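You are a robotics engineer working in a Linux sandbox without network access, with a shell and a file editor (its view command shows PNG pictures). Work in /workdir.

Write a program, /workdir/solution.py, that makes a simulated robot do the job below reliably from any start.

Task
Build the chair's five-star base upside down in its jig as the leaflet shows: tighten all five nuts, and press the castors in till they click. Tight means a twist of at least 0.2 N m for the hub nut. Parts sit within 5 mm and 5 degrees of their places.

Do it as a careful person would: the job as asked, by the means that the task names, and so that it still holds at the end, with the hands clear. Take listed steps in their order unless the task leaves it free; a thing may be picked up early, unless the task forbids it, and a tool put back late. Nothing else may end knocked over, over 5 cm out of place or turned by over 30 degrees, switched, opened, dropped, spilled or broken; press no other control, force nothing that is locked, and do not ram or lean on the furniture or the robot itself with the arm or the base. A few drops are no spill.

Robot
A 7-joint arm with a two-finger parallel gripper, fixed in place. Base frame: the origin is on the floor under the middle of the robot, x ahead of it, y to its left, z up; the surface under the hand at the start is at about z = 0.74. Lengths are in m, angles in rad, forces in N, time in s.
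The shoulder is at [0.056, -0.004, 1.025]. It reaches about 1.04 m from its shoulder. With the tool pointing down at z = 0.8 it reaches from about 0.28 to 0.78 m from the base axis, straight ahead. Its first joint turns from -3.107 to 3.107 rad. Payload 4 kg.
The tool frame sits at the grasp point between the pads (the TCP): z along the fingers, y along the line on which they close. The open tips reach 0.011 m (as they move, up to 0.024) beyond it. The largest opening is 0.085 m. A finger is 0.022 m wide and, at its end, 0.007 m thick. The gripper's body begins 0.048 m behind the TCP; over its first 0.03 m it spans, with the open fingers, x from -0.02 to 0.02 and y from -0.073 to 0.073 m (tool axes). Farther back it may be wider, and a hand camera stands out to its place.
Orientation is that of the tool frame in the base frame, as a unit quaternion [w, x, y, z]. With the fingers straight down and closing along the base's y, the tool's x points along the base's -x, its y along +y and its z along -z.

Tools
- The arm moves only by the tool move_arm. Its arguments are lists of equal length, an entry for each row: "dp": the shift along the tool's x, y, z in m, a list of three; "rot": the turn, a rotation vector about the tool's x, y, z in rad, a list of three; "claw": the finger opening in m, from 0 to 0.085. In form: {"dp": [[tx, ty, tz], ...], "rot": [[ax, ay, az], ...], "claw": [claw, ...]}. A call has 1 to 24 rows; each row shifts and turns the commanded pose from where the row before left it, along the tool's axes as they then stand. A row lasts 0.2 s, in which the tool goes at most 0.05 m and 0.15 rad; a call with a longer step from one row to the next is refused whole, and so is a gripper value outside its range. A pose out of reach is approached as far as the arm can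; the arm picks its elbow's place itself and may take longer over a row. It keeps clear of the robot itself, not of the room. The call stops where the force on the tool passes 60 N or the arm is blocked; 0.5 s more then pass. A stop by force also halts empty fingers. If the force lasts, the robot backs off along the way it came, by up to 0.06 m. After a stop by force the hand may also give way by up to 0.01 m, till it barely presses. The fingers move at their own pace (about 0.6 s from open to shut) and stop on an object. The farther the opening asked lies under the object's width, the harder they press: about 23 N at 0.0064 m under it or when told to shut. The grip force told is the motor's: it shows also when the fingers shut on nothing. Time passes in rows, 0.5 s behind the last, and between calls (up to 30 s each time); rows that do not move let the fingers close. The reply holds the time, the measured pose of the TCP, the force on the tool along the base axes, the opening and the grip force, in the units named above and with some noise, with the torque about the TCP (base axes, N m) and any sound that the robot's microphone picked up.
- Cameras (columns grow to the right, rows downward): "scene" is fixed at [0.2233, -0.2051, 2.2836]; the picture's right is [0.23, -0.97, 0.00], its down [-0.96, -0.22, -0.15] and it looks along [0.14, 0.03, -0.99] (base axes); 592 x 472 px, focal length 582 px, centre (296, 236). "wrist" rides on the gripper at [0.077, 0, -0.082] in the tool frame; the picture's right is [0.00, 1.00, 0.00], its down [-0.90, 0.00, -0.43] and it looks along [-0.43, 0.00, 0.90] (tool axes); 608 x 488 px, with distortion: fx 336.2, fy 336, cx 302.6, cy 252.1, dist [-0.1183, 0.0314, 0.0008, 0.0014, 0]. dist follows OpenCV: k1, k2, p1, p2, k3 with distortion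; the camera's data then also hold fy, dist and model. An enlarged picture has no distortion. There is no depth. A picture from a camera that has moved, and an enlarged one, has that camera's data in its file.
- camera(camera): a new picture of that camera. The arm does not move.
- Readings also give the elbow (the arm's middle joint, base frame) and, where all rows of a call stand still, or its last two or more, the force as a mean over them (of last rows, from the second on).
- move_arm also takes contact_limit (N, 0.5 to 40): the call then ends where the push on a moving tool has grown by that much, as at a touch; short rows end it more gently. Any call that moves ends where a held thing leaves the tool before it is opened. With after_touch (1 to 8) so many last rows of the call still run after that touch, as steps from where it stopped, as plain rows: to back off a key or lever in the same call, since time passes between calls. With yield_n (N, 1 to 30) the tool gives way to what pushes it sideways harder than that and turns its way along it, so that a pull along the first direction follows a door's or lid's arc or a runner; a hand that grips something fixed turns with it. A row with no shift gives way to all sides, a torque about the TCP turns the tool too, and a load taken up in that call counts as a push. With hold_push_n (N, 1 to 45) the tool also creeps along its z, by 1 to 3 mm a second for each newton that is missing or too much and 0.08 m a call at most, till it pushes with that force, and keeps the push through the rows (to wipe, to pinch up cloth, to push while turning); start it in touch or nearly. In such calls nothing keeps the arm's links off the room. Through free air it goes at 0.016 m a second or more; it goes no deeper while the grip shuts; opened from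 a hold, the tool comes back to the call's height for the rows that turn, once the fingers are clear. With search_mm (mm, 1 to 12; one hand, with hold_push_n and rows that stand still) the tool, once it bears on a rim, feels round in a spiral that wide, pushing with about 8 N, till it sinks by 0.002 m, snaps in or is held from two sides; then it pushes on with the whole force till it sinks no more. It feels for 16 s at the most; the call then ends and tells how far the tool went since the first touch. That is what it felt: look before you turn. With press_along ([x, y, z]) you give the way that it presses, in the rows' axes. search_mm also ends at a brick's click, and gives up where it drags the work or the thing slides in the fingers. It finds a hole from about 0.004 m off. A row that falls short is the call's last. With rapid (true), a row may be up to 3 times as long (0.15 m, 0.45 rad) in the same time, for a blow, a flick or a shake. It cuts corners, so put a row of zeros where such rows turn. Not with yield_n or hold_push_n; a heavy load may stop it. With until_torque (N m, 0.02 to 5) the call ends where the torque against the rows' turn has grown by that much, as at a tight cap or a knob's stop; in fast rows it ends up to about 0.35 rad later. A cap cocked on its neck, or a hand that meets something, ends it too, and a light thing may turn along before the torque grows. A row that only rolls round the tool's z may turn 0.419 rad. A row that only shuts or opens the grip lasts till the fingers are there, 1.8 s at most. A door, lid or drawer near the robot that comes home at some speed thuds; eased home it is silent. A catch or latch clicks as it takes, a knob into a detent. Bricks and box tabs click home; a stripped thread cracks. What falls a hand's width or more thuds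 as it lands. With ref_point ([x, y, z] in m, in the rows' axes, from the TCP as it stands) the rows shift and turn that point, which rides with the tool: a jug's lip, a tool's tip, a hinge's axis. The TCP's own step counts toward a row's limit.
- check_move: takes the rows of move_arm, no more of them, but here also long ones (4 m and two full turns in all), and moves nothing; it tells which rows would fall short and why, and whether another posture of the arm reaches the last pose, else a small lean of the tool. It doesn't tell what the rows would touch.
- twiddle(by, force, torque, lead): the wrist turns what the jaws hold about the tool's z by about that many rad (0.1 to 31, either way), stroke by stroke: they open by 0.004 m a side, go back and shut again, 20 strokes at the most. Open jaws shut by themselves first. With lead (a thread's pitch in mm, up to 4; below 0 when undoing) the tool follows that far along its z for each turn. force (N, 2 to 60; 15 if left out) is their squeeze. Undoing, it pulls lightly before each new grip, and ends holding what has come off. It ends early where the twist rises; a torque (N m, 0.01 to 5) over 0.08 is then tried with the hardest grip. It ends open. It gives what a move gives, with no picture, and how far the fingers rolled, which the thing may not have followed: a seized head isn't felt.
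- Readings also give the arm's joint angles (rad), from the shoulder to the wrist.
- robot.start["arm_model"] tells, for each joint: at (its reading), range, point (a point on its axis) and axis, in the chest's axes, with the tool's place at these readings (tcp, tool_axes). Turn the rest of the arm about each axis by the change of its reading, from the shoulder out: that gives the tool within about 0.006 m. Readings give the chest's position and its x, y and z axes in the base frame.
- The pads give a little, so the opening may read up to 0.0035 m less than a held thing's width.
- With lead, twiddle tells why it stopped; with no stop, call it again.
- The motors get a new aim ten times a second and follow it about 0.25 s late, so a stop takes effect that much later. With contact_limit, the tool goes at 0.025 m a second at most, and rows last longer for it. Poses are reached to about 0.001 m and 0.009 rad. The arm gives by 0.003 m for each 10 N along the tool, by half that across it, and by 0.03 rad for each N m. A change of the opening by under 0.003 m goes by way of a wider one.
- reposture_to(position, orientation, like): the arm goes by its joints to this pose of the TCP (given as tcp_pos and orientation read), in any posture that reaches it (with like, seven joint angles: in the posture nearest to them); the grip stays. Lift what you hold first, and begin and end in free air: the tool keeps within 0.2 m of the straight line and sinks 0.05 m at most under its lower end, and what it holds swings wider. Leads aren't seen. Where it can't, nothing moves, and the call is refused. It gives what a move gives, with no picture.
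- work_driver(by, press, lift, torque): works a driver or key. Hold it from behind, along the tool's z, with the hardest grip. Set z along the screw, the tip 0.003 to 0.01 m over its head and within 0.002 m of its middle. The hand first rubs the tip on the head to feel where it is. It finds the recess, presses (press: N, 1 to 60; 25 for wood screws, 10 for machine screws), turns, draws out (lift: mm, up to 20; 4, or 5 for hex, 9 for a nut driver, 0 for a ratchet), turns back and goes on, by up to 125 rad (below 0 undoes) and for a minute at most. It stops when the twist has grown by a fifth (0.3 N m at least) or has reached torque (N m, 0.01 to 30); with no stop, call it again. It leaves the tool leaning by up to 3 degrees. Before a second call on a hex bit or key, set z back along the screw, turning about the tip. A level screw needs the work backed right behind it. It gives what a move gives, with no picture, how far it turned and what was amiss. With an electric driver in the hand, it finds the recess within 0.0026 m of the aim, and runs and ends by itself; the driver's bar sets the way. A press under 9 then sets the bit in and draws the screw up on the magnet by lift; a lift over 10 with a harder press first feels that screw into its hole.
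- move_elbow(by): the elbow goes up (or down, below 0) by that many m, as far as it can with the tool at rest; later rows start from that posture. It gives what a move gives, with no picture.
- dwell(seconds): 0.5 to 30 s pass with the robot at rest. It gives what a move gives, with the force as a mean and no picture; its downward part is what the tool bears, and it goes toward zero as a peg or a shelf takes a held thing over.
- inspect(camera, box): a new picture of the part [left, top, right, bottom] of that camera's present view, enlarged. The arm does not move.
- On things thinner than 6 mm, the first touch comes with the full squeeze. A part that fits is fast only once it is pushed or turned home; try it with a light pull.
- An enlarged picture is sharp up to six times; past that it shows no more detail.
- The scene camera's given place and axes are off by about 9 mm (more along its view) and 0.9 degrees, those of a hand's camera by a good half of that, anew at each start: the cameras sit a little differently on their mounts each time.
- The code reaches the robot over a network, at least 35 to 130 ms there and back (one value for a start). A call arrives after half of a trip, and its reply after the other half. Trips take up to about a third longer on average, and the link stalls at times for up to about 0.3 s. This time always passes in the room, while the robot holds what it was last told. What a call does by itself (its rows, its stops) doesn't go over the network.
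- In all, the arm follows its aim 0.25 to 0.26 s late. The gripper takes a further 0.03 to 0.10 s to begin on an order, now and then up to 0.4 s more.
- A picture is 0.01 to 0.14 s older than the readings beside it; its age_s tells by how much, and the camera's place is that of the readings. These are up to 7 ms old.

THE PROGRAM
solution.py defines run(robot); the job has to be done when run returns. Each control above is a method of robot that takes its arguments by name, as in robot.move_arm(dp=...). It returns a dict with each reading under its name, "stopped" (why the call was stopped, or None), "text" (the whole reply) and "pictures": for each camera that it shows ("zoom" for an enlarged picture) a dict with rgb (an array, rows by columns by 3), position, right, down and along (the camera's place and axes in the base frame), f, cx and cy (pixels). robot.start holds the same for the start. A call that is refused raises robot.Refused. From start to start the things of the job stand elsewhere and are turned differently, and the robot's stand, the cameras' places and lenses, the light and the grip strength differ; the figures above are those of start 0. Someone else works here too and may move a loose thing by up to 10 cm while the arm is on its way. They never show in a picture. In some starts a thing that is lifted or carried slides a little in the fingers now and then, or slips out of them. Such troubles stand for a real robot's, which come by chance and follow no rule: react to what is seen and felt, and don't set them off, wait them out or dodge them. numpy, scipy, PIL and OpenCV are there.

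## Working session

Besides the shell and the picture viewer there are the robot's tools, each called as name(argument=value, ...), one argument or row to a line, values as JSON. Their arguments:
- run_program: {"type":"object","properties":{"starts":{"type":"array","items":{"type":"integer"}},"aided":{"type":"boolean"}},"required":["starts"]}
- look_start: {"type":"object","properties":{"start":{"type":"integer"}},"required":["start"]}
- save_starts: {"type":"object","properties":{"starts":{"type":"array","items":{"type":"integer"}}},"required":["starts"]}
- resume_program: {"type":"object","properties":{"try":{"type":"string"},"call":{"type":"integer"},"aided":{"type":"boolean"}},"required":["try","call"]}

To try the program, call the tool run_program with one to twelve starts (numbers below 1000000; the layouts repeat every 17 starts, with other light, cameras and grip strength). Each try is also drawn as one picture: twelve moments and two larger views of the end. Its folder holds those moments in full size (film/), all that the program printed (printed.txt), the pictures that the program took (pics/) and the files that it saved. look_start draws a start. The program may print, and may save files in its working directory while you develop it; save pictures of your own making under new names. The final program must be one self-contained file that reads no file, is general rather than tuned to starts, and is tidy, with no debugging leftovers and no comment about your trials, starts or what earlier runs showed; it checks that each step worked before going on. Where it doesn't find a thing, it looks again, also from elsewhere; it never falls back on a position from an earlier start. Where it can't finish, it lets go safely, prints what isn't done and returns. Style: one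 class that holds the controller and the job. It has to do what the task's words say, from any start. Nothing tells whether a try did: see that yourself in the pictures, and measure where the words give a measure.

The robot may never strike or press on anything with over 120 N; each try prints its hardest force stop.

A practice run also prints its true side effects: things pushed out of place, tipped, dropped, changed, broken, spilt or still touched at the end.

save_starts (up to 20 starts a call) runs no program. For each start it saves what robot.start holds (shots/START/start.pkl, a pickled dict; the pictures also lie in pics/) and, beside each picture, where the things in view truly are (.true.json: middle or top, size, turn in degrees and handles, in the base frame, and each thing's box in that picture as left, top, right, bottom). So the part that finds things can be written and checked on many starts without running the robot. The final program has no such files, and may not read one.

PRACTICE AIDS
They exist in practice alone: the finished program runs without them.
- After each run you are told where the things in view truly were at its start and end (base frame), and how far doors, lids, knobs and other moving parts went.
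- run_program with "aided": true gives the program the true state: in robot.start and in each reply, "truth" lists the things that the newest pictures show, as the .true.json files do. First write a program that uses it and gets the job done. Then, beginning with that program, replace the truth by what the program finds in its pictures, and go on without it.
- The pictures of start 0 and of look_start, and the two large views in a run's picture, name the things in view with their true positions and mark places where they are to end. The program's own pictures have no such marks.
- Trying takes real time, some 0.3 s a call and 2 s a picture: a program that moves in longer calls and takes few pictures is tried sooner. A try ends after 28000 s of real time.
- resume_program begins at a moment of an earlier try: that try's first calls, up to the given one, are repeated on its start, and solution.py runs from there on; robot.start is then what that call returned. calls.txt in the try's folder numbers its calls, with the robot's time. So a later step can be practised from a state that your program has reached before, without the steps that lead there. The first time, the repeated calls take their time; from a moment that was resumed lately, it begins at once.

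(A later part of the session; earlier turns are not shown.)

run_program(
  starts=[1,2,3,4,5,6,7,8,9,10],
  aided=true,
)

```text
start 1: the program ran to its end; ended at 1975 s after 757 calls; force stops 0; side effects: none; picture: runs/020_start1/film.png
truly, at the start (base frame, m): base hub middle [0.714, -0.505, 0.769], turned -118.0 degrees; clamp plate middle [0.483, -0.634, 0.751], turned -85.0 degrees; chair leg middle [0.353, 0.34, 0.759], turned 87.0 degrees; chair leg middle [0.448, 0.337, 0.759], turned 87.0 degrees; chair leg middle [0.521, 0.273, 0.759], turned 91.0 degrees; chair leg middle [0.614, 0.27, 0.759], turned 97.0 degrees; chair leg middle [0.737, 0.243, 0.759], turned 60.0 degrees; hub nut middle [0.413, 0.03, 0.747], turned -100.0 degrees; twin castor middle [0.33, -0.367, 0.791], turned -5.0 degrees; hub nut middle [0.293, 0.018, 0.747], turned -126.0 degrees; twin castor middle [0.33, -0.445, 0.791], turned 0.0 degrees; hub nut middle [0.384, -0.025, 0.747], turned -101.0 degrees; twin castor middle [0.33, -0.523, 0.791], turned 5.0 degrees; hub nut middle [0.394, 0.162, 0.747], turned -69.0 degrees; twin castor middle [0.33, -0.607, 0.791], turned -5.0 degrees; hub nut middle [0.296, 0.251, 0.747], turned -78.0 degrees
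truly, at the end (base frame, m): base hub middle [0.573, -0.157, 0.782], turned -18.0 degrees; clamp plate middle [0.573, -0.157, 0.803], turned -17.0 degrees; chair leg middle [0.408, -0.15, 0.779], turned 180.0 degrees; chair leg middle [0.523, 0.009, 0.779], turned 109.0 degrees; chair leg middle [0.524, -0.31, 0.779], turned -108.0 degrees; chair leg middle [0.711, -0.051, 0.779], turned 36.0 degrees; chair leg middle [0.711, -0.249, 0.779], turned -36.0 degrees; hub nut middle [0.51, -0.15, 0.805], turned -149.0 degrees; twin castor middle [0.29, -0.15, 0.821], turned 180.0 degrees; hub nut middle [0.555, -0.213, 0.805], turned 166.0 degrees; twin castor middle [0.484, 0.121, 0.821], turned 109.0 degrees; hub nut middle [0.555, -0.087, 0.805], turned -137.0 degrees; twin castor middle [0.487, -0.422, 0.821], turned -108.0 degrees; hub nut middle [0.629, -0.111, 0.805], turned -146.0 degrees; twin castor middle [0.807, 0.019, 0.821], turned 36.0 degrees; hub nut middle [0.629, -0.189, 0.805], turned -168.0 degrees
end 1974.8

start 2: the program ran to its end; ended at 2308 s after 885 calls; force stops 0; side effects: none; picture: runs/020_start2/film.png
truly, at the start (base frame, m): base hub middle [0.723, -0.332, 0.769], turned -113.0 degrees; clamp plate middle [0.485, -0.383, 0.751], turned -99.0 degrees; chair leg middle [0.369, 0.531, 0.759], turned 87.0 degrees; chair leg middle [0.424, 0.507, 0.759], turned 90.0 degrees; chair leg middle [0.511, 0.524, 0.759], turned 88.0 degrees; chair leg middle [0.606, 0.396, 0.759], turned 84.0 degrees; chair leg middle [0.734, 0.39, 0.759], turned 97.0 degrees; hub nut middle [0.311, 0.136, 0.747], turned -96.0 degrees; twin castor middle [0.33, -0.167, 0.791], turned -5.0 degrees; hub nut middle [0.409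, 0.113, 0.747], turned -83.0 degrees; twin castor middle [0.33, -0.245, 0.791], turned 0.0 degrees; hub nut middle [0.301, 0.286, 0.747], turned -58.0 degrees; twin castor middle [0.33, -0.323, 0.791], turned 5.0 degrees; hub nut middle [0.341, 0.351, 0.747], turned -74.0 degrees; twin castor middle [0.33, -0.407, 0.791], turned -5.0 degrees; hub nut middle [0.308, 0.412, 0.747], turned -67.0 degrees
truly, at the end (base frame, m): base hub middle [0.568, 0.05, 0.782], turned -90.0 degrees; clamp plate middle [0.573, 0.043, 0.803], turned -18.0 degrees; chair leg middle [0.407, 0.049, 0.779], turned -180.0 degrees; chair leg middle [0.524, -0.11, 0.779], turned -108.0 degrees; chair leg middle [0.711, -0.048, 0.779], turned -36.0 degrees; chair leg middle [0.523, 0.211, 0.779], turned 108.0 degrees; chair leg middle [0.71, 0.149, 0.779], turned 36.0 degrees; hub nut middle [0.555, -0.012, 0.805], turned -144.0 degrees; twin castor middle [0.322, -0.041, 0.766], turned 35.0 degrees; hub nut middle [0.555, 0.113, 0.805], turned -111.0 degrees; twin castor middle [0.487, -0.222, 0.821], turned -108.0 degrees; hub nut middle [0.629, 0.012, 0.805], turned -146.0 degrees; twin castor middle [0.487, 0.323, 0.821], turned 108.0 degrees; hub nut middle [0.509, 0.05, 0.805], turned -150.0 degrees; twin castor middle [0.807, -0.118, 0.821], turned -36.0 degrees; hub nut middle [0.629, 0.09, 0.805], turned -140.0 degrees
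263 #159 leg 4: the fingers met something above the leg
317 #182 leg 4: the leg slipped out of the fingers
317 slip leg 0.0s after lift at [0.56  0.587 0.79 ]
499 #285 leg 3: the leg slipped out of the fingers
499 slip leg 0.0s after lift at [0.423 0.508 0.79 ]
2209 #837 castor 2: the castor can't be made out in the fingers
2214 #838 castor 2: the castor slipped out of the fingers
2214 slip castor 13.0s after lift at [ 0.336 -0.081  0.924]
2306 #884 castor 2: no castor was found where the hand can take it
end 2308.1

start 3: the program ran to its end; ended at 2021 s after 779 calls; force stops 0; side effects: none; picture: runs/020_start3/film.png
truly, at the start (base frame, m): base hub middle [0.699, -0.484, 0.769], turned -72.0 degrees; clamp plate middle [0.481, -0.608, 0.751], turned -96.0 degrees; chair leg middle [0.362, 0.307, 0.759], turned 89.0 degrees; chair leg middle [0.464, 0.307, 0.759], turned 85.0 degrees; chair leg middle [0.527, 0.317, 0.759], turned 87.0 degrees; chair leg middle [0.603, 0.325, 0.759], turned 99.0 degrees; chair leg middle [0.736, 0.287, 0.759], turned 86.0 degrees; hub nut middle [0.354, -0.073, 0.747], turned -100.0 degrees; twin castor middle [0.33, -0.367, 0.791], turned -5.0 degrees; hub nut middle [0.384, 0.03, 0.747], turned -67.0 degrees; twin castor middle [0.33, -0.445, 0.791], turned 0.0 degrees; hub nut middle [0.434, 0.018, 0.747], turned -88.0 degrees; twin castor middle [0.33, -0.523, 0.791], turned 5.0 degrees; hub nut middle [0.334, 0.02, 0.747], turned -68.0 degrees; twin castor middle [0.33, -0.607, 0.791], turned -5.0 degrees; hub nut middle [0.32, 0.122, 0.747], turned -114.0 degrees
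truly, at the end (base frame, m): base hub middle [0.573, -0.157, 0.782], turned -18.0 degrees; clamp plate middle [0.568, -0.151, 0.803], turned -90.0 degrees; chair leg middle [0.407, -0.151, 0.779], turned 180.0 degrees; chair leg middle [0.523, 0.009, 0.779], turned 108.0 degrees; chair leg middle [0.524, -0.31, 0.779], turned -108.0 degrees; chair leg middle [0.711, -0.051, 0.779], turned 36.0 degrees; chair leg middle [0.711, -0.249, 0.779], turned -36.0 degrees; hub nut middle [0.629, -0.189, 0.805], turned -130.0 degrees; twin castor middle [0.487, 0.121, 0.821], turned 107.0 degrees; hub nut middle [0.51, -0.151, 0.805], turned -124.0 degrees; twin castor middle [0.487, -0.422, 0.821], turned -108.0 degrees; hub nut middle [0.629, -0.111, 0.805], turned -113.0 degrees; twin castor middle [0.806, 0.019, 0.821], turned 36.0 degrees; hub nut middle [0.556, -0.213, 0.805], turned -116.0 degrees; twin castor middle [0.289, -0.151, 0.821], turned 180.0 degrees; hub nut middle [0.555, -0.088, 0.805], turned -170.0 degrees
1677 #571 castor 0: the castor is no longer where it was seen
1716 #589 castor 0: the castor is no longer where it was seen
end 2021.2

start 4: the program ran to its end; ended at 2031 s after 753 calls; force stops 0; side effects: none; picture: runs/020_start4/film.png
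truly, at the start (base frame, m): base hub middle [0.813, -0.327, 0.769], turned -53.0 degrees; clamp plate middle [0.528, -0.405, 0.751], turned -91.0 degrees; chair leg middle [0.39, 0.55, 0.759], turned 84.0 degrees; chair leg middle [0.467, 0.484, 0.759], turned 86.0 degrees; chair leg middle [0.551, 0.479, 0.759], turned 87.0 degrees; chair leg middle [0.615, 0.481, 0.759], turned 86.0 degrees; chair leg middle [0.708, 0.535, 0.759], turned 91.0 degrees; hub nut middle [0.378, 0.282, 0.747], turned -100.0 degrees; twin castor middle [0.33, -0.167, 0.791], turned -5.0 degrees; hub nut middle [0.359, 0.194, 0.747], turned -120.0 degrees; twin castor middle [0.33, -0.245, 0.791], turned 0.0 degrees; hub nut middle [0.307, 0.23, 0.747], turned -129.0 degrees; twin castor middle [0.33, -0.323, 0.791], turned 5.0 degrees; hub nut middle [0.272, 0.335, 0.747], turned -96.0 degrees; twin castor middle [0.33, -0.407, 0.791], turned -5.0 degrees; hub nut middle [0.362, 0.399, 0.747], turned -80.0 degrees
truly, at the end (base frame, m): base hub middle [0.568, 0.05, 0.782], turned -90.0 degrees; clamp plate middle [0.574, 0.043, 0.803], turned -18.0 degrees; chair leg middle [0.523, 0.209, 0.779], turned 108.0 degrees; chair leg middle [0.523, -0.11, 0.779], turned -108.0 degrees; chair leg middle [0.711, -0.049, 0.779], turned -37.0 degrees; chair leg middle [0.711, 0.148, 0.779], turned 36.0 degrees; chair leg middle [0.761, 0.493, 0.759], turned 91.0 degrees; hub nut middle [0.51, 0.05, 0.805], turned -158.0 degrees; twin castor middle [0.487, 0.322, 0.821], turned 108.0 degrees; hub nut middle [0.555, 0.113, 0.805], turned 174.0 degrees; twin castor middle [0.806, -0.12, 0.821], turned -36.0 degrees; hub nut middle [0.555, -0.013, 0.805], turned -178.0 degrees; twin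 castor middle [0.69, -0.248, 0.766], turned -81.0 degrees; hub nut middle [0.629, 0.011, 0.805], turned 149.0 degrees; twin castor middle [0.531, -0.273, 0.755], turned -168.0 degrees; hub nut middle [0.629, 0.089, 0.805], turned -145.0 degrees
122 #66 leg 0: the leg is no longer where it was seen
374 #217 leg 2: no leg was found where the hand can take it
1763 #603 castor 4: the castor slipped out of the fingers
1763 slip castor 7.5s after lift at [ 0.633 -0.285  0.905]
1854 #648 castor 4: the castor slipped out of the fingers
1854 slip castor 11.3s after lift at [ 0.776 -0.148  0.905]
2027 #752 castor 3: no castor was found where the hand can take it
end 2030.8

start 5: the program ran to its end; ended at 2256 s after 878 calls; force stops 0; side effects: none; picture: runs/020_start5/film.png
truly, at the start (base frame, m): base hub middle [0.771, -0.504, 0.769], turned -58.0 degrees; clamp plate middle [0.513, -0.626, 0.751], turned -85.0 degrees; chair leg middle [0.356, 0.315, 0.759], turned 89.0 degrees; chair leg middle [0.414, 0.314, 0.759], turned 90.0 degrees; chair leg middle [0.529, 0.279, 0.759], turned 84.0 degrees; chair leg middle [0.619, 0.259, 0.759], turned 91.0 degrees; chair leg middle [0.704, 0.281, 0.759], turned 88.0 degrees; hub nut middle [0.3, -0.059, 0.747], turned -70.0 degrees; twin castor middle [0.33, -0.367, 0.791], turned -5.0 degrees; hub nut middle [0.373, -0.023, 0.747], turned -90.0 degrees; twin castor middle [0.33, -0.445, 0.791], turned 0.0 degrees; hub nut middle [0.377, 0.164, 0.747], turned -124.0 degrees; twin castor middle [0.33, -0.523, 0.791], turned 5.0 degrees; hub nut middle [0.279, 0.059, 0.747], turned -111.0 degrees; twin castor middle [0.33, -0.607, 0.791], turned -5.0 degrees; hub nut middle [0.281, 0.124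, 0.747], turned -111.0 degrees
truly, at the end (base frame, m): base hub middle [0.572, -0.157, 0.782], turned -18.0 degrees; clamp plate middle [0.572, -0.157, 0.803], turned -19.0 degrees; chair leg middle [0.407, -0.15, 0.779], turned -180.0 degrees; chair leg middle [0.522, 0.01, 0.779], turned 108.0 degrees; chair leg middle [0.522, -0.31, 0.779], turned -108.0 degrees; chair leg middle [0.71, -0.052, 0.779], turned 36.0 degrees; chair leg middle [0.71, -0.249, 0.779], turned -36.0 degrees; hub nut middle [0.555, -0.087, 0.805], turned -144.0 degrees; twin castor middle [0.485, 0.122, 0.821], turned 108.0 degrees; hub nut middle [0.509, -0.15, 0.805], turned -126.0 degrees; twin castor middle [0.451, -0.499, 0.755], turned 143.0 degrees; hub nut middle [0.628, -0.112, 0.805], turned 156.0 degrees; twin castor middle [0.485, -0.423, 0.821], turned -108.0 degrees; hub nut middle [0.554, -0.213, 0.805], turned -146.0 degrees; twin castor middle [0.805, 0.018, 0.821], turned 37.0 degrees; hub nut middle [0.628, -0.189, 0.805], turned 180.0 degrees
252 #153 leg 3: the leg slipped out of the fingers
252 slip leg 2.1s after lift at [0.546 0.229 0.851]
1539 #554 nut 3: the nut slipped out of the fingers
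1539 slip nut 0.0s after lift at [0.279 0.059 0.777]
1789 #617 nut 3: the nut is not home
2028 #763 castor 1: the castor slipped out of the fingers
2028 slip castor 2.6s after lift at [ 0.419 -0.352  0.935]
2092 #794 castor 1: the castor is no longer where it was seen
2254 #877 castor 2: no castor was found where the hand can take it
end 2256.1

start 6: the program ran to its end; ended at 2003 s after 750 calls; force stops 0; side effects: none; picture: runs/020_start6/film.png
truly, at the start (base frame, m): base hub middle [0.781, -0.45, 0.769], turned -66.0 degrees; clamp plate middle [0.52, -0.483, 0.751], turned -75.0 degrees; chair leg middle [0.36, 0.404, 0.759], turned 88.0 degrees; chair leg middle [0.444, 0.373, 0.759], turned 100.0 degrees; chair leg middle [0.53, 0.393, 0.759], turned 84.0 degrees; chair leg middle [0.611, 0.305, 0.759], turned 80.0 degrees; chair leg middle [0.807, 0.378, 0.759], turned 63.0 degrees; hub nut middle [0.373, 0.142, 0.747], turned -89.0 degrees; twin castor middle [0.33, -0.267, 0.791], turned -5.0 degrees; hub nut middle [0.356, 0.071, 0.747], turned -78.0 degrees; twin castor middle [0.33, -0.345, 0.791], turned 0.0 degrees; hub nut middle [0.278, 0.106, 0.747], turned -91.0 degrees; twin castor middle [0.33, -0.423, 0.791], turned 5.0 degrees; hub nut middle [0.346, 0.241, 0.747], turned -100.0 degrees; twin castor middle [0.33, -0.507, 0.791], turned -5.0 degrees; hub nut middle [0.294, 0.198, 0.747], turned -94.0 degrees
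truly, at the end (base frame, m): base hub middle [0.572, -0.058, 0.782], turned -18.0 degrees; clamp plate middle [0.573, -0.059, 0.803], turned -18.0 degrees; chair leg middle [0.407, -0.05, 0.779], turned 180.0 degrees; chair leg middle [0.523, 0.11, 0.779], turned 108.0 degrees; chair leg middle [0.523, -0.21, 0.779], turned -108.0 degrees; chair leg middle [0.711, 0.048, 0.779], turned 36.0 degrees; chair leg middle [0.711, -0.149, 0.779], turned -36.0 degrees; hub nut middle [0.509, -0.051, 0.805], turned -125.0 degrees; twin castor middle [0.487, 0.222, 0.821], turned 108.0 degrees; hub nut middle [0.554, 0.012, 0.805], turned -140.0 degrees; twin castor middle [0.486, -0.322, 0.821], turned -108.0 degrees; hub nut middle [0.554, -0.114, 0.805], turned -175.0 degrees; twin castor middle [0.806, 0.118, 0.821], turned 37.0 degrees; hub nut middle [0.628, -0.012, 0.805], turned -147.0 degrees; twin castor middle [0.807, -0.218, 0.821], turned -36.0 degrees; hub nut middle [0.628, -0.09, 0.805], turned -163.0 degrees
186 #109 leg 0: the leg slipped out of the fingers
186 slip leg 0.0s after lift at [0.612 0.305 0.789]
1689 #558 castor 4: the castor slipped out of the fingers
1689 slip castor 5.5s after lift at [ 0.505 -0.409  0.904]
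2000 #749 castor 2: no castor was found where the hand can take it
end 2002.6

start 7: the program ran to its end; ended at 2051 s after 789 calls; force stops 0; side effects: none; picture: runs/020_start7/film.png
truly, at the start (base frame, m): base hub middle [0.705, -0.451, 0.769], turned -87.0 degrees; clamp plate middle [0.499, -0.644, 0.751], turned -92.0 degrees; chair leg middle [0.393, 0.304, 0.759], turned 86.0 degrees; chair leg middle [0.459, 0.306, 0.759], turned 96.0 degrees; chair leg middle [0.535, 0.326, 0.759], turned 99.0 degrees; chair leg middle [0.626, 0.316, 0.759], turned 86.0 degrees; chair leg middle [0.695, 0.317, 0.759], turned 91.0 degrees; hub nut middle [0.379, 0.083, 0.747], turned -114.0 degrees; twin castor middle [0.33, -0.367, 0.791], turned -5.0 degrees; hub nut middle [0.422, -0.077, 0.747], turned -68.0 degrees; twin castor middle [0.33, -0.445, 0.791], turned 0.0 degrees; hub nut middle [0.382, -0.026, 0.747], turned -59.0 degrees; twin castor middle [0.33, -0.523, 0.791], turned 5.0 degrees; hub nut middle [0.399, 0.033, 0.747], turned -71.0 degrees; twin castor middle [0.33, -0.607, 0.791], turned -5.0 degrees; hub nut middle [0.314, 0.183, 0.747], turned -126.0 degrees
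truly, at the end (base frame, m): base hub middle [0.568, -0.149, 0.782], turned -90.0 degrees; clamp plate middle [0.573, -0.157, 0.803], turned -18.0 degrees; chair leg middle [0.407, -0.149, 0.779], turned -180.0 degrees; chair leg middle [0.524, 0.011, 0.779], turned 108.0 degrees; chair leg middle [0.524, -0.308, 0.779], turned -108.0 degrees; chair leg middle [0.711, -0.051, 0.779], turned 36.0 degrees; chair leg middle [0.711, -0.248, 0.779], turned -36.0 degrees; hub nut middle [0.629, -0.188, 0.805], turned -161.0 degrees; twin castor middle [0.488, 0.124, 0.821], turned 107.0 degrees; hub nut middle [0.629, -0.11, 0.805], turned -132.0 degrees; twin castor middle [0.488, -0.421, 0.821], turned -108.0 degrees; hub nut middle [0.555, -0.086, 0.805], turned -96.0 degrees; twin castor middle [0.807, 0.019, 0.821], turned 36.0 degrees; hub nut middle [0.509, -0.149, 0.805], turned -131.0 degrees; twin castor middle [0.806, -0.318, 0.821], turned -36.0 degrees; hub nut middle [0.555, -0.212, 0.805], turned 156.0 degrees
1670 #548 castor 4: the castor slipped out of the fingers
1670 slip castor 2.0s after lift at [ 0.348 -0.652  0.906]
2045 #788 castor 2: no castor was found where the hand can take it
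end 2051.2

start 8: the program ran to its end; ended at 2051 s after 810 calls; force stops 0; side effects: none; picture: runs/020_start8/film.png
truly, at the start (base frame, m): base hub middle [0.736, -0.555, 0.769], turned -108.0 degrees; clamp plate middle [0.485, -0.566, 0.751], turned -91.0 degrees; chair leg middle [0.38, 0.2, 0.759], turned 79.0 degrees; chair leg middle [0.466, 0.278, 0.759], turned 93.0 degrees; chair leg middle [0.552, 0.343, 0.759], turned 87.0 degrees; chair leg middle [0.621, 0.269, 0.759], turned 96.0 degrees; chair leg middle [0.681, 0.325, 0.759], turned 92.0 degrees; hub nut middle [0.407, 0.033, 0.747], turned -117.0 degrees; twin castor middle [0.33, -0.367, 0.791], turned -5.0 degrees; hub nut middle [0.334, 0.033, 0.747], turned -72.0 degrees; twin castor middle [0.33, -0.445, 0.791], turned 0.0 degrees; hub nut middle [0.283, 0.096, 0.747], turned -84.0 degrees; twin castor middle [0.33, -0.523, 0.791], turned 5.0 degrees; hub nut middle [0.272, 0.151, 0.747], turned -82.0 degrees; twin castor middle [0.33, -0.607, 0.791], turned -5.0 degrees; hub nut middle [0.277, 0.227, 0.747], turned -100.0 degrees
truly, at the end (base frame, m): base hub middle [0.568, -0.15, 0.782], turned -91.0 degrees; clamp plate middle [0.573, -0.158, 0.803], turned -19.0 degrees; chair leg middle [0.407, -0.151, 0.779], turned -180.0 degrees; chair leg middle [0.524, 0.009, 0.779], turned 108.0 degrees; chair leg middle [0.522, -0.31, 0.779], turned -108.0 degrees; chair leg middle [0.711, -0.051, 0.779], turned 36.0 degrees; chair leg middle [0.711, -0.249, 0.779], turned -36.0 degrees; hub nut middle [0.629, -0.112, 0.805], turned -148.0 degrees; twin castor middle [0.288, -0.151, 0.821], turned -179.0 degrees; hub nut middle [0.628, -0.19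, 0.805], turned -103.0 degrees; twin castor middle [0.487, 0.121, 0.821], turned 109.0 degrees; hub nut middle [0.554, -0.213, 0.805], turned 167.0 degrees; twin castor middle [0.485, -0.423, 0.821], turned -108.0 degrees; hub nut middle [0.555, -0.087, 0.805], turned -140.0 degrees; twin castor middle [0.806, 0.019, 0.821], turned 36.0 degrees; hub nut middle [0.509, -0.15, 0.805], turned 178.0 degrees
88 #45 hub 0: the hub slipped out of the fingers
88 slip hub 2.6s after lift at [ 0.707 -0.382  0.856]
end 2051.3

start 9: the program ran to its end; ended at 2167 s after 903 calls; force stops 0; side effects: none; picture: runs/020_start9/film.png
truly, at the start (base frame, m): base hub middle [0.772, -0.503, 0.769], turned -117.0 degrees; clamp plate middle [0.501, -0.559, 0.751], turned -66.0 degrees; chair leg middle [0.369, 0.224, 0.759], turned 85.0 degrees; chair leg middle [0.468, 0.284, 0.759], turned 93.0 degrees; chair leg middle [0.539, 0.33, 0.759], turned 97.0 degrees; chair leg middle [0.618, 0.193, 0.759], turned 85.0 degrees; chair leg middle [0.735, 0.178, 0.759], turned 85.0 degrees; hub nut middle [0.409, 0.051, 0.747], turned -76.0 degrees; twin castor middle [0.33, -0.367, 0.791], turned -5.0 degrees; hub nut middle [0.387, -0.021, 0.747], turned -57.0 degrees; twin castor middle [0.33, -0.445, 0.791], turned 0.0 degrees; hub nut middle [0.279, 0.089, 0.747], turned -93.0 degrees; twin castor middle [0.33, -0.523, 0.791], turned 5.0 degrees; hub nut middle [0.28, 0.045, 0.747], turned -101.0 degrees; twin castor middle [0.33, -0.607, 0.791], turned -5.0 degrees; hub nut middle [0.312, 0.257, 0.747], turned -87.0 degrees
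truly, at the end (base frame, m): base hub middle [0.573, -0.157, 0.782], turned -18.0 degrees; clamp plate middle [0.574, -0.157, 0.803], turned -18.0 degrees; chair leg middle [0.408, -0.15, 0.779], turned 180.0 degrees; chair leg middle [0.523, 0.009, 0.779], turned 108.0 degrees; chair leg middle [0.523, -0.31, 0.779], turned -109.0 degrees; chair leg middle [0.712, -0.05, 0.779], turned 36.0 degrees; chair leg middle [0.712, -0.249, 0.779], turned -36.0 degrees; hub nut middle [0.51, -0.15, 0.805], turned -121.0 degrees; twin castor middle [0.29, -0.15, 0.821], turned -180.0 degrees; hub nut middle [0.629, -0.189, 0.805], turned -70.0 degrees; twin castor middle [0.486, 0.121, 0.821], turned 108.0 degrees; hub nut middle [0.555, -0.088, 0.805], turned -157.0 degrees; twin castor middle [0.485, -0.422, 0.821], turned -109.0 degrees; hub nut middle [0.556, -0.213, 0.805], turned -159.0 degrees; twin castor middle [0.807, 0.02, 0.821], turned 36.0 degrees; hub nut middle [0.629, -0.111, 0.805], turned -177.0 degrees
125 #73 leg 4: the leg is no longer where it was seen
end 2166.5

start 10: the program ran to its end; ended at 1977 s after 744 calls; force stops 0; side effects: none; picture: runs/020_start10/film.png
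truly, at the start (base frame, m): base hub middle [0.715, -0.514, 0.769], turned -75.0 degrees; clamp plate middle [0.486, -0.645, 0.751], turned -102.0 degrees; chair leg middle [0.39, 0.307, 0.759], turned 86.0 degrees; chair leg middle [0.472, 0.272, 0.759], turned 90.0 degrees; chair leg middle [0.555, 0.312, 0.759], turned 90.0 degrees; chair leg middle [0.609, 0.261, 0.759], turned 90.0 degrees; chair leg middle [0.76, 0.173, 0.759], turned 68.0 degrees; hub nut middle [0.422, 0.096, 0.747], turned -76.0 degrees; twin castor middle [0.33, -0.367, 0.791], turned -5.0 degrees; hub nut middle [0.374, 0.146, 0.747], turned -74.0 degrees; twin castor middle [0.33, -0.445, 0.791], turned 0.0 degrees; hub nut middle [0.306, 0.035, 0.747], turned -109.0 degrees; twin castor middle [0.33, -0.523, 0.791], turned 5.0 degrees; hub nut middle [0.297, 0.114, 0.747], turned -91.0 degrees; twin castor middle [0.33, -0.607, 0.791], turned -5.0 degrees; hub nut middle [0.316, 0.174, 0.747], turned -75.0 degrees
truly, at the end (base frame, m): base hub middle [0.568, -0.15, 0.782], turned -90.0 degrees; clamp plate middle [0.567, -0.149, 0.803], turned -90.0 degrees; chair leg middle [0.407, -0.151, 0.779], turned 180.0 degrees; chair leg middle [0.522, 0.01, 0.779], turned 108.0 degrees; chair leg middle [0.524, -0.309, 0.779], turned -108.0 degrees; chair leg middle [0.711, -0.051, 0.779], turned 36.0 degrees; chair leg middle [0.711, -0.248, 0.779], turned -36.0 degrees; hub nut middle [0.628, -0.111, 0.805], turned -112.0 degrees; twin castor middle [0.289, -0.15, 0.821], turned -180.0 degrees; hub nut middle [0.509, -0.15, 0.805], turned -153.0 degrees; twin castor middle [0.486, 0.123, 0.821], turned 108.0 degrees; hub nut middle [0.555, -0.213, 0.805], turned -143.0 degrees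; twin castor middle [0.487, -0.421, 0.821], turned -108.0 degrees; hub nut middle [0.554, -0.087, 0.805], turned -140.0 degrees; twin castor middle [0.806, 0.019, 0.821], turned 37.0 degrees; hub nut middle [0.629, -0.188, 0.805], turned -131.0 degrees
239 #141 leg 3: the leg is no longer where it was seen
end 1977.0
```

View /workdir/runs/020_start1/film.png

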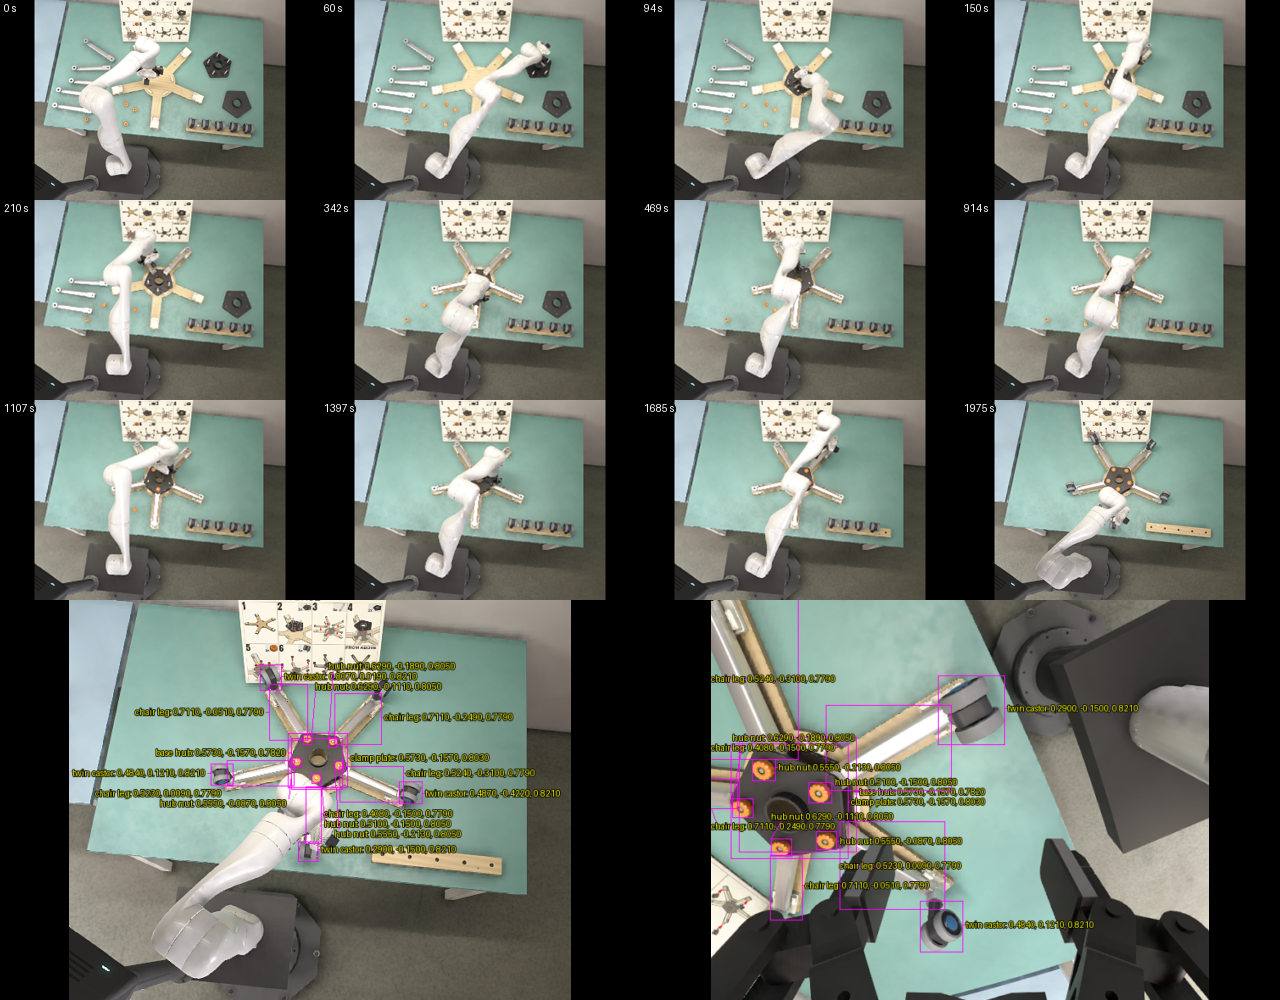

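```bash
cd /workdir; grep -v "lead \|base " runs/020_start1/log.txt | sed -n '28,200p' | cut -c1-190
```

```text
  306.0 #191 grip    leg    d [-0.  -0.2 -0.2] r [-0.     0.004  0.001] 0.73 w 0.0278
  310.7 #193 low     leg    d [ 0.6 -0.2  0.3] r [0.005 0.001 0.007] -1.74 w 0.0278
  321.4 #200 review  leg    d [ 0.5  0.3 -1.1] r [ 0.004 -0.007  0.009] 0.74 w 0.0425
  328.7 #203 pick    leg    d [0.1 0.3 0. ] r [ 0.     0.    -0.002] 0.84 w 0.0425
  342.3 #211 grip    leg    d [-0.2  0.9 -1.1] r [0.001 0.017 0.006] 0.7 w 0.0283
  357.0 #222 grip    leg    d [ 0.1 -0.2  0.5] r [ 0.    -0.003 -0.003] 0.67 w 0.0283
  361.7 #224 low     leg    d [-0.3  0.4  0.3] r [-0.003 -0.002 -0.003] -2.11 w 0.0283
  373.6 #231 review  leg    d [-0.1 -0.5 -1.8] r [ 0.045 -0.009  0.003] 0.65 w 0.0427
  379.8 #234 pick    clamp plate d [ 0.6 -1.3  0. ] r [ 0.     0.    -0.001] 0.87 w 0.0723
  396.6 #246 grip    clamp plate d [-1.6  0.7  0.2] r [ 0.002  0.006 -0.011] 0.92 w 0.0563
  420.0 #266 low     clamp plate d [-0.4 -0.3  0.3] r [-0.002 -0.003  0.002] -3.25 w 0.0563
  432.1 #273 review  clamp plate d [-0.7  0.2 -0.6] r [-0.003 -0.009  0.01 ] 0.89 w 0.0717
  438.4 #276 pick    nut    d [0.2 0.2 0. ] r [0.    0.    0.042] 0.74 w 0.0380
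  458.4 #294 grip    nut    d [0.2 0.6 0. ] r [ 0.     0.001 -0.004] 0.91 w 0.0254
  476.1 #307 low     nut    d [-0.6  0.3  0.6] r [-0.002  0.002 -0.   ] 1.7 w 0.0254
  545.7 #318 twiddle nut    d [-0.2  0.3 24.8] r [1.57  2.71  0.018] (15.708, None) w 0.0382
  618.2 #319 twiddle nut    d [ 0.2  0.6 22. ] r [1.579 2.708 0.003] (31.416, None) w 0.0382
  666.2 #320 twiddle nut    d [-0.   0.4 21.1] r [-2.439  1.977 -0.024] (37.909, 'the twist at the wrist rose to the torque asked for') w 0.0382
  677.1 #327 review  nut    d [-0.1  0.2  1. ] r [ 0.001 -0.011  0.179] 0.91 w 0.0382
  680.6 #329 pick    nut    d [0.2 0.1 0. ] r [0.    0.    0.029] 0.77 w 0.0382
  693.8 #340 grip    nut    d [-0.2  0.8  0.1] r [ 0.     0.005 -0.005] 0.88 w 0.0253
  706.0 #350 grip    nut    d [ 0.2 -0.3  0.1] r [-0.     0.003 -0.005] 0.89 w 0.0253
  726.0 #366 low     nut    d [-0.9  0.4  0.8] r [-0.003  0.002 -0.004] 1.41 w 0.0253
  794.2 #374 twiddle nut    d [-0.1  0.8 25.3] r [-2.832  1.336 -0.006] (16.057, None) w 0.0383
  865.5 #375 twiddle nut    d [-0.7  0.1 22.4] r [ 2.824 -1.348 -0.006] (31.765, None) w 0.0383
  903.8 #376 twiddle nut    d [-0.6 -0.1 21.7] r [-3.116 -0.399  0.006] (37.368, 'the twist at the wrist rose to the torque asked for') w 0.0383
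  915.0 #383 review  nut    d [-1.1 -0.3  0.8] r [ 0.    -0.002 -0.221] 0.95 w 0.0383
  918.9 #385 pick    nut    d [0.3 0.1 0. ] r [ 0.     0.    -0.004] 0.78 w 0.0383
  933.2 #394 grip    nut    d [-0.6  0.5 -0.1] r [ 0.    -0.004 -0.003] 0.9 w 0.0249
  946.2 #405 grip    nut    d [ 0.1 -0.  -0. ] r [ 0.    -0.     0.001] 0.89 w 0.0249
  966.0 #421 low     nut    d [-1.   0.   0.8] r [-0.004  0.001  0.004] 0.47 w 0.0249
 1035.9 #431 twiddle nut    d [ 0.4  0.2 23.1] r [-0.274  3.118 -0.007] (16.057, None) w 0.0379
 1106.5 #432 twiddle nut    d [-0.1  1.1 19.5] r [-0.271  3.122 -0.026] (31.765, None) w 0.0379
 1146.0 #433 twiddle nut    d [ 0.3  1.2 17.9] r [ 1.64  -2.677  0.021] (37.49, 'the twist at the wrist rose to the torque asked for') w 0.0379
 1156.8 #440 review  nut    d [-0.5  0.3  1. ] r [ 0.003 -0.003  0.058] 0.94 w 0.0379
 1160.2 #442 pick    nut    d [ 0.6 -0.2  0. ] r [0.   0.   0.02] 0.79 w 0.0379
 1173.0 #453 grip    nut    d [-0.2  0.7  0.1] r [ 0.     0.008 -0.003] 0.93 w 0.0252
 1188.2 #463 low     nut    d [-0.3 -0.2  0.8] r [-0.002 -0.004 -0.006] 2.56 w 0.0252
 1256.4 #471 twiddle nut    d [ 0.9  0.4 23.8] r [-2.953 -1.064  0.022] (16.057, None) w 0.0385
 1327.2 #472 twiddle nut    d [ 0.5  0.7 20.8] r [-2.946 -1.062 -0.   ] (31.765, None) w 0.0385
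 1366.2 #473 twiddle nut    d [-0.3  0.3 20. ] r [-2.034 -2.391 -0.012] (37.368, 'the twist at the wrist rose to the torque asked for') w 0.0385
 1377.3 #480 review  nut    d [-0.2  0.2  0.9] r [-0.005 -0.01   0.16 ] 0.95 w 0.0385
 1380.9 #482 pick    nut    d [0.5 0.2 0. ] r [0.    0.    0.099] 0.83 w 0.0385
 1394.3 #492 grip    nut    d [-0.1  0.5  0. ] r [ 0.     0.009 -0.008] 0.92 w 0.0253
 1413.4 #507 low     nut    d [0.1 0.2 1. ] r [-0.001  0.006  0.002] 2.58 w 0.0253
 1481.6 #515 twiddle nut    d [ 1.7  0.1 24.9] r [-1.793  2.562 -0.017] (16.057, None) w 0.0384
 1552.8 #516 twiddle nut    d [ 1.2 -0.9 22.7] r [ 1.796 -2.577  0.007] (31.765, None) w 0.0384
 1600.6 #517 twiddle nut    d [ 1.2 -0.4 22.5] r [2.852 1.289 0.014] (38.275, 'the twist at the wrist rose to the torque asked for') w 0.0384
 1611.5 #524 review  nut    d [ 0.2 -0.6  0.8] r [-0.01   0.005 -0.188] 0.92 w 0.0384
 1621.2 #528 pick    castor d [-0.2 -0.8  0. ] r [ 0.     0.    -0.002] 0.66 w 0.0662
 1644.7 #540 grip    castor d [-0.3 -0.2  1.2] r [ 0.001 -0.008  0.003] 0.72 w 0.0523
 1662.0 #551 click   castor d [-0.4  0.5  5.2] r [ 0.002 -0.002  0.001] -0.1 w 0.0523
 1663.1 #552 click   castor d [-0.5  0.3  5. ] r [ 0.    -0.003  0.001] 0.14 w 0.0523
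 1664.3 #553 click   castor d [-0.3  0.3  4.3] r [-0.    -0.001  0.   ] 0.82 w 0.0523
 1665.5 #554 click   castor d [-0.3  0.4  1.8] r [ 0.001 -0.     0.001] -0.09 w 0.0523
 1666.6 #555 click   castor d [-0.2  0.4  1.8] r [-0.    -0.001  0.   ] 0.38 w 0.0523
 1667.8 #556 click   castor d [-0.2  0.4  1.7] r [-0.    -0.001  0.   ] 1.22 w 0.0523
 1669.0 #557 click   castor d [-0.1  0.4  1.6] r [-0.    -0.001  0.   ] 2.12 w 0.0523
 1670.2 #558 click   castor d [-0.1  0.3  1.4] r [0.001 0.002 0.001] 4.47 w 0.0523
 1671.3 #559   move_arm: heard snap stopped None F [-8.8, 6.3, 3.9] at [0.8048, -0.3171, 0.8499] q [-0.428, 1.108, -0.215, 0.766, 0.408, 0.852, 2.684]
 1671.3 #559 click   castor d [-0.2  0.3  0.6] r [ 0.001 -0.005  0.   ] 5.4 w 0.0523
 1685.1 #566 review  castor d [0.2 0.1 0.7] r [ 0.004 -0.015 -0.   ] 0.78 w 0.0668
 1689.9 #568 pick    castor d [-0.3 -0.7  0. ] r [ 0.     0.    -0.002] 0.73 w 0.0668
 1711.5 #583 grip    castor d [-0.5 -0.2  0.5] r [-0.001 -0.005  0.004] 0.82 w 0.0524
 1723.7 #594 grip    castor d [0.2 0.6 0.8] r [-0.     0.     0.003] 0.81 w 0.0524
 1736.5 #606 grip    castor d [ 0.3 -0.4  1. ] r [-0.001 -0.    -0.002] 0.78 w 0.0524
 1754.5 #619 click   castor d [-0.3  0.3  6.2] r [-0.001 -0.003  0.001] -1.1 w 0.0524
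 1755.7 #620 click   castor d [-0.3  0.3  5.7] r [-0.001 -0.003  0.001] -1.66 w 0.0524
 1756.8 #621 click   castor d [-0.4  0.2  4.1] r [-0.001 -0.003  0.001] -1.45 w 0.0524
 1758.0 #622 click   castor d [-0.1  0.2  2.1] r [-0.001 -0.003  0.001] -1.47 w 0.0524
 1759.2 #623 click   castor d [-0.1  0.3  0.9] r [-0.001 -0.003  0.001] -0.73 w 0.0524
 1760.3 #624 click   castor d [0.1 0.4 0.6] r [-0.    -0.006  0.003] 1.25 w 0.0524
 1761.5 #625 click   castor d [-0.1  0.3  0.5] r [ 0.    -0.004  0.003] 1.91 w 0.0524
 1762.7 #626   move_arm: heard snap stopped None F [-4.4, -1.6, 4.4] at [0.8062, 0.0183, 0.8461] q [-0.017, 1.08, 0.108, 0.747, -0.311, 1.107, -2.335]
 1762.7 #626 click   castor d [-0.3  0.  -0.4] r [ 0.    -0.006  0.001] 4.09 w 0.0524
 1775.4 #633 review  castor d [ 0.1 -0.1  1.1] r [-0.007 -0.011  0.001] 0.81 w 0.0664
 1785.9 #636 pick    castor d [ 0.  -0.7  0. ] r [ 0.     0.    -0.001] 0.72 w 0.0664
 1804.0 #645 grip    castor d [-0.9 -0.4  1.1] r [ 0.002 -0.001 -0.   ] 0.73 w 0.0523
 1821.0 #657 click   castor d [ 0.1 -0.3  6.2] r [-0.008  0.     0.002] -1.4 w 0.0523
 1822.2 #658 click   castor d [ 0.2 -0.2  4.7] r [-0.005  0.001 -0.001] -0.9 w 0.0523
 1823.4 #659 click   castor d [ 0.1 -0.3  4.2] r [-0.003 -0.     0.001] -1.06 w 0.0523
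 1824.5 #660 click   castor d [ 0.2 -0.4  2.5] r [-0.003 -0.     0.001] -1.21 w 0.0523
 1825.7 #661 click   castor d [ 0.2 -0.3  2.3] r [-0.006 -0.001  0.002] 1.4 w 0.0523
 1826.9 #662 click   castor d [ 0.2 -0.4  1.8] r [-0.007  0.002  0.002] 2.81 w 0.0523
 1828.1 #663   move_arm: heard snap stopped None F [-3.2, 3.5, 3.0] at [0.4868, -0.4223, 0.8464] q [-0.744, 0.819, -0.188, 1.344, 0.515, 0.96, 1.583]
 1828.1 #663 click   castor d [ 0.1 -0.1  1.2] r [ 0.    -0.006  0.003] 3.55 w 0.0523
 1840.4 #670 review  castor d [ 0.6 -0.4  1.1] r [ 0.008 -0.011  0.001] 0.8 w 0.0666
 1843.6 #672 pick    castor d [ 0.1 -0.6  0. ] r [-0.    -0.     0.006] 0.72 w 0.0666
 1862.9 #685 grip    castor d [-0.8  0.9  0.7] r [ 0.003 -0.008  0.008] 0.8 w 0.0524
 1882.2 #700 click   castor d [ 0.2 -0.4  5.4] r [ 0.002 -0.001  0.001] -1.4 w 0.0524
 1883.4 #701 click   castor d [ 0.  -0.2  4.8] r [ 0.    -0.003  0.001] 0.43 w 0.0524
 1884.5 #702 click   castor d [ 0.2 -0.3  3.2] r [ 0.    -0.003  0.001] 0.34 w 0.0524
 1885.7 #703 click   castor d [ 0.  -0.2  2.4] r [ 0.    -0.003  0.001] 0.67 w 0.0524
 1886.9 #704 click   castor d [ 0.1 -0.2  2.1] r [-0.001 -0.001  0.001] 2.9 w 0.0524
 1888.0 #705   move_arm: heard snap stopped None F [0.3, -5.9, 3.7] at [0.4849, 0.1205, 0.8509] q [0.127, 0.583, 0.014, 1.78, -0.307, 0.857, -1.136]
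 1888.0 #705 click   castor d [ 0.2 -0.8  1.3] r [ 0.003 -0.006 -0.   ] 4.69 w 0.0524
 1898.8 #712 review  castor d [ 1.3 -2.2  2.2] r [-0.002  0.021 -0.001] 0.77 w 0.0666
 1909.6 #715 pick    castor d [ 0.1 -0.3  0. ] r [ 0.     0.    -0.006] 0.73 w 0.0666
 1927.3 #725 grip    castor d [-0.9 -0.   0.3] r [ 0.003  0.001 -0.001] 0.64 w 0.0524
 1939.1 #734 grip    castor d [0.5 0.5 0.1] r [0.001 0.004 0.003] 0.62 w 0.0524
 1954.7 #744 click   castor d [ 0.6 -0.2  6.3] r [0.003 0.    0.003] 0.0 w 0.0524
 1955.8 #745 click   castor d [ 0.6 -0.2  5.8] r [0.003 0.002 0.003] 0.52 w 0.0524
 1957.0 #746 click   castor d [ 0.5 -0.3  4.3] r [0.003 0.    0.003] 0.0 w 0.0524
 1958.2 #747 click   castor d [ 0.6 -0.2  2.8] r [0.003 0.    0.003] 0.03 w 0.0524
 1959.3 #748 click   castor d [ 0.6 -0.2  2.4] r [0.003 0.    0.003] 1.2 w 0.0524
 1960.5 #749   move_arm: heard snap stopped None F [4.1, -1.8, 6.2] at [0.2903, -0.1494, 0.8461] q [-0.431, 0.407, 0.037, 2.161, 0.134, 0.789, 0.36]
 1960.5 #749 click   castor d [ 1.1 -0.1  1.1] r [ 0.001 -0.002  0.003] 3.47 w 0.0524
 1972.7 #756 review  castor d [ 0.  -0.1  1.2] r [ 0.    -0.013  0.002] 0.85 w 0.0665
```

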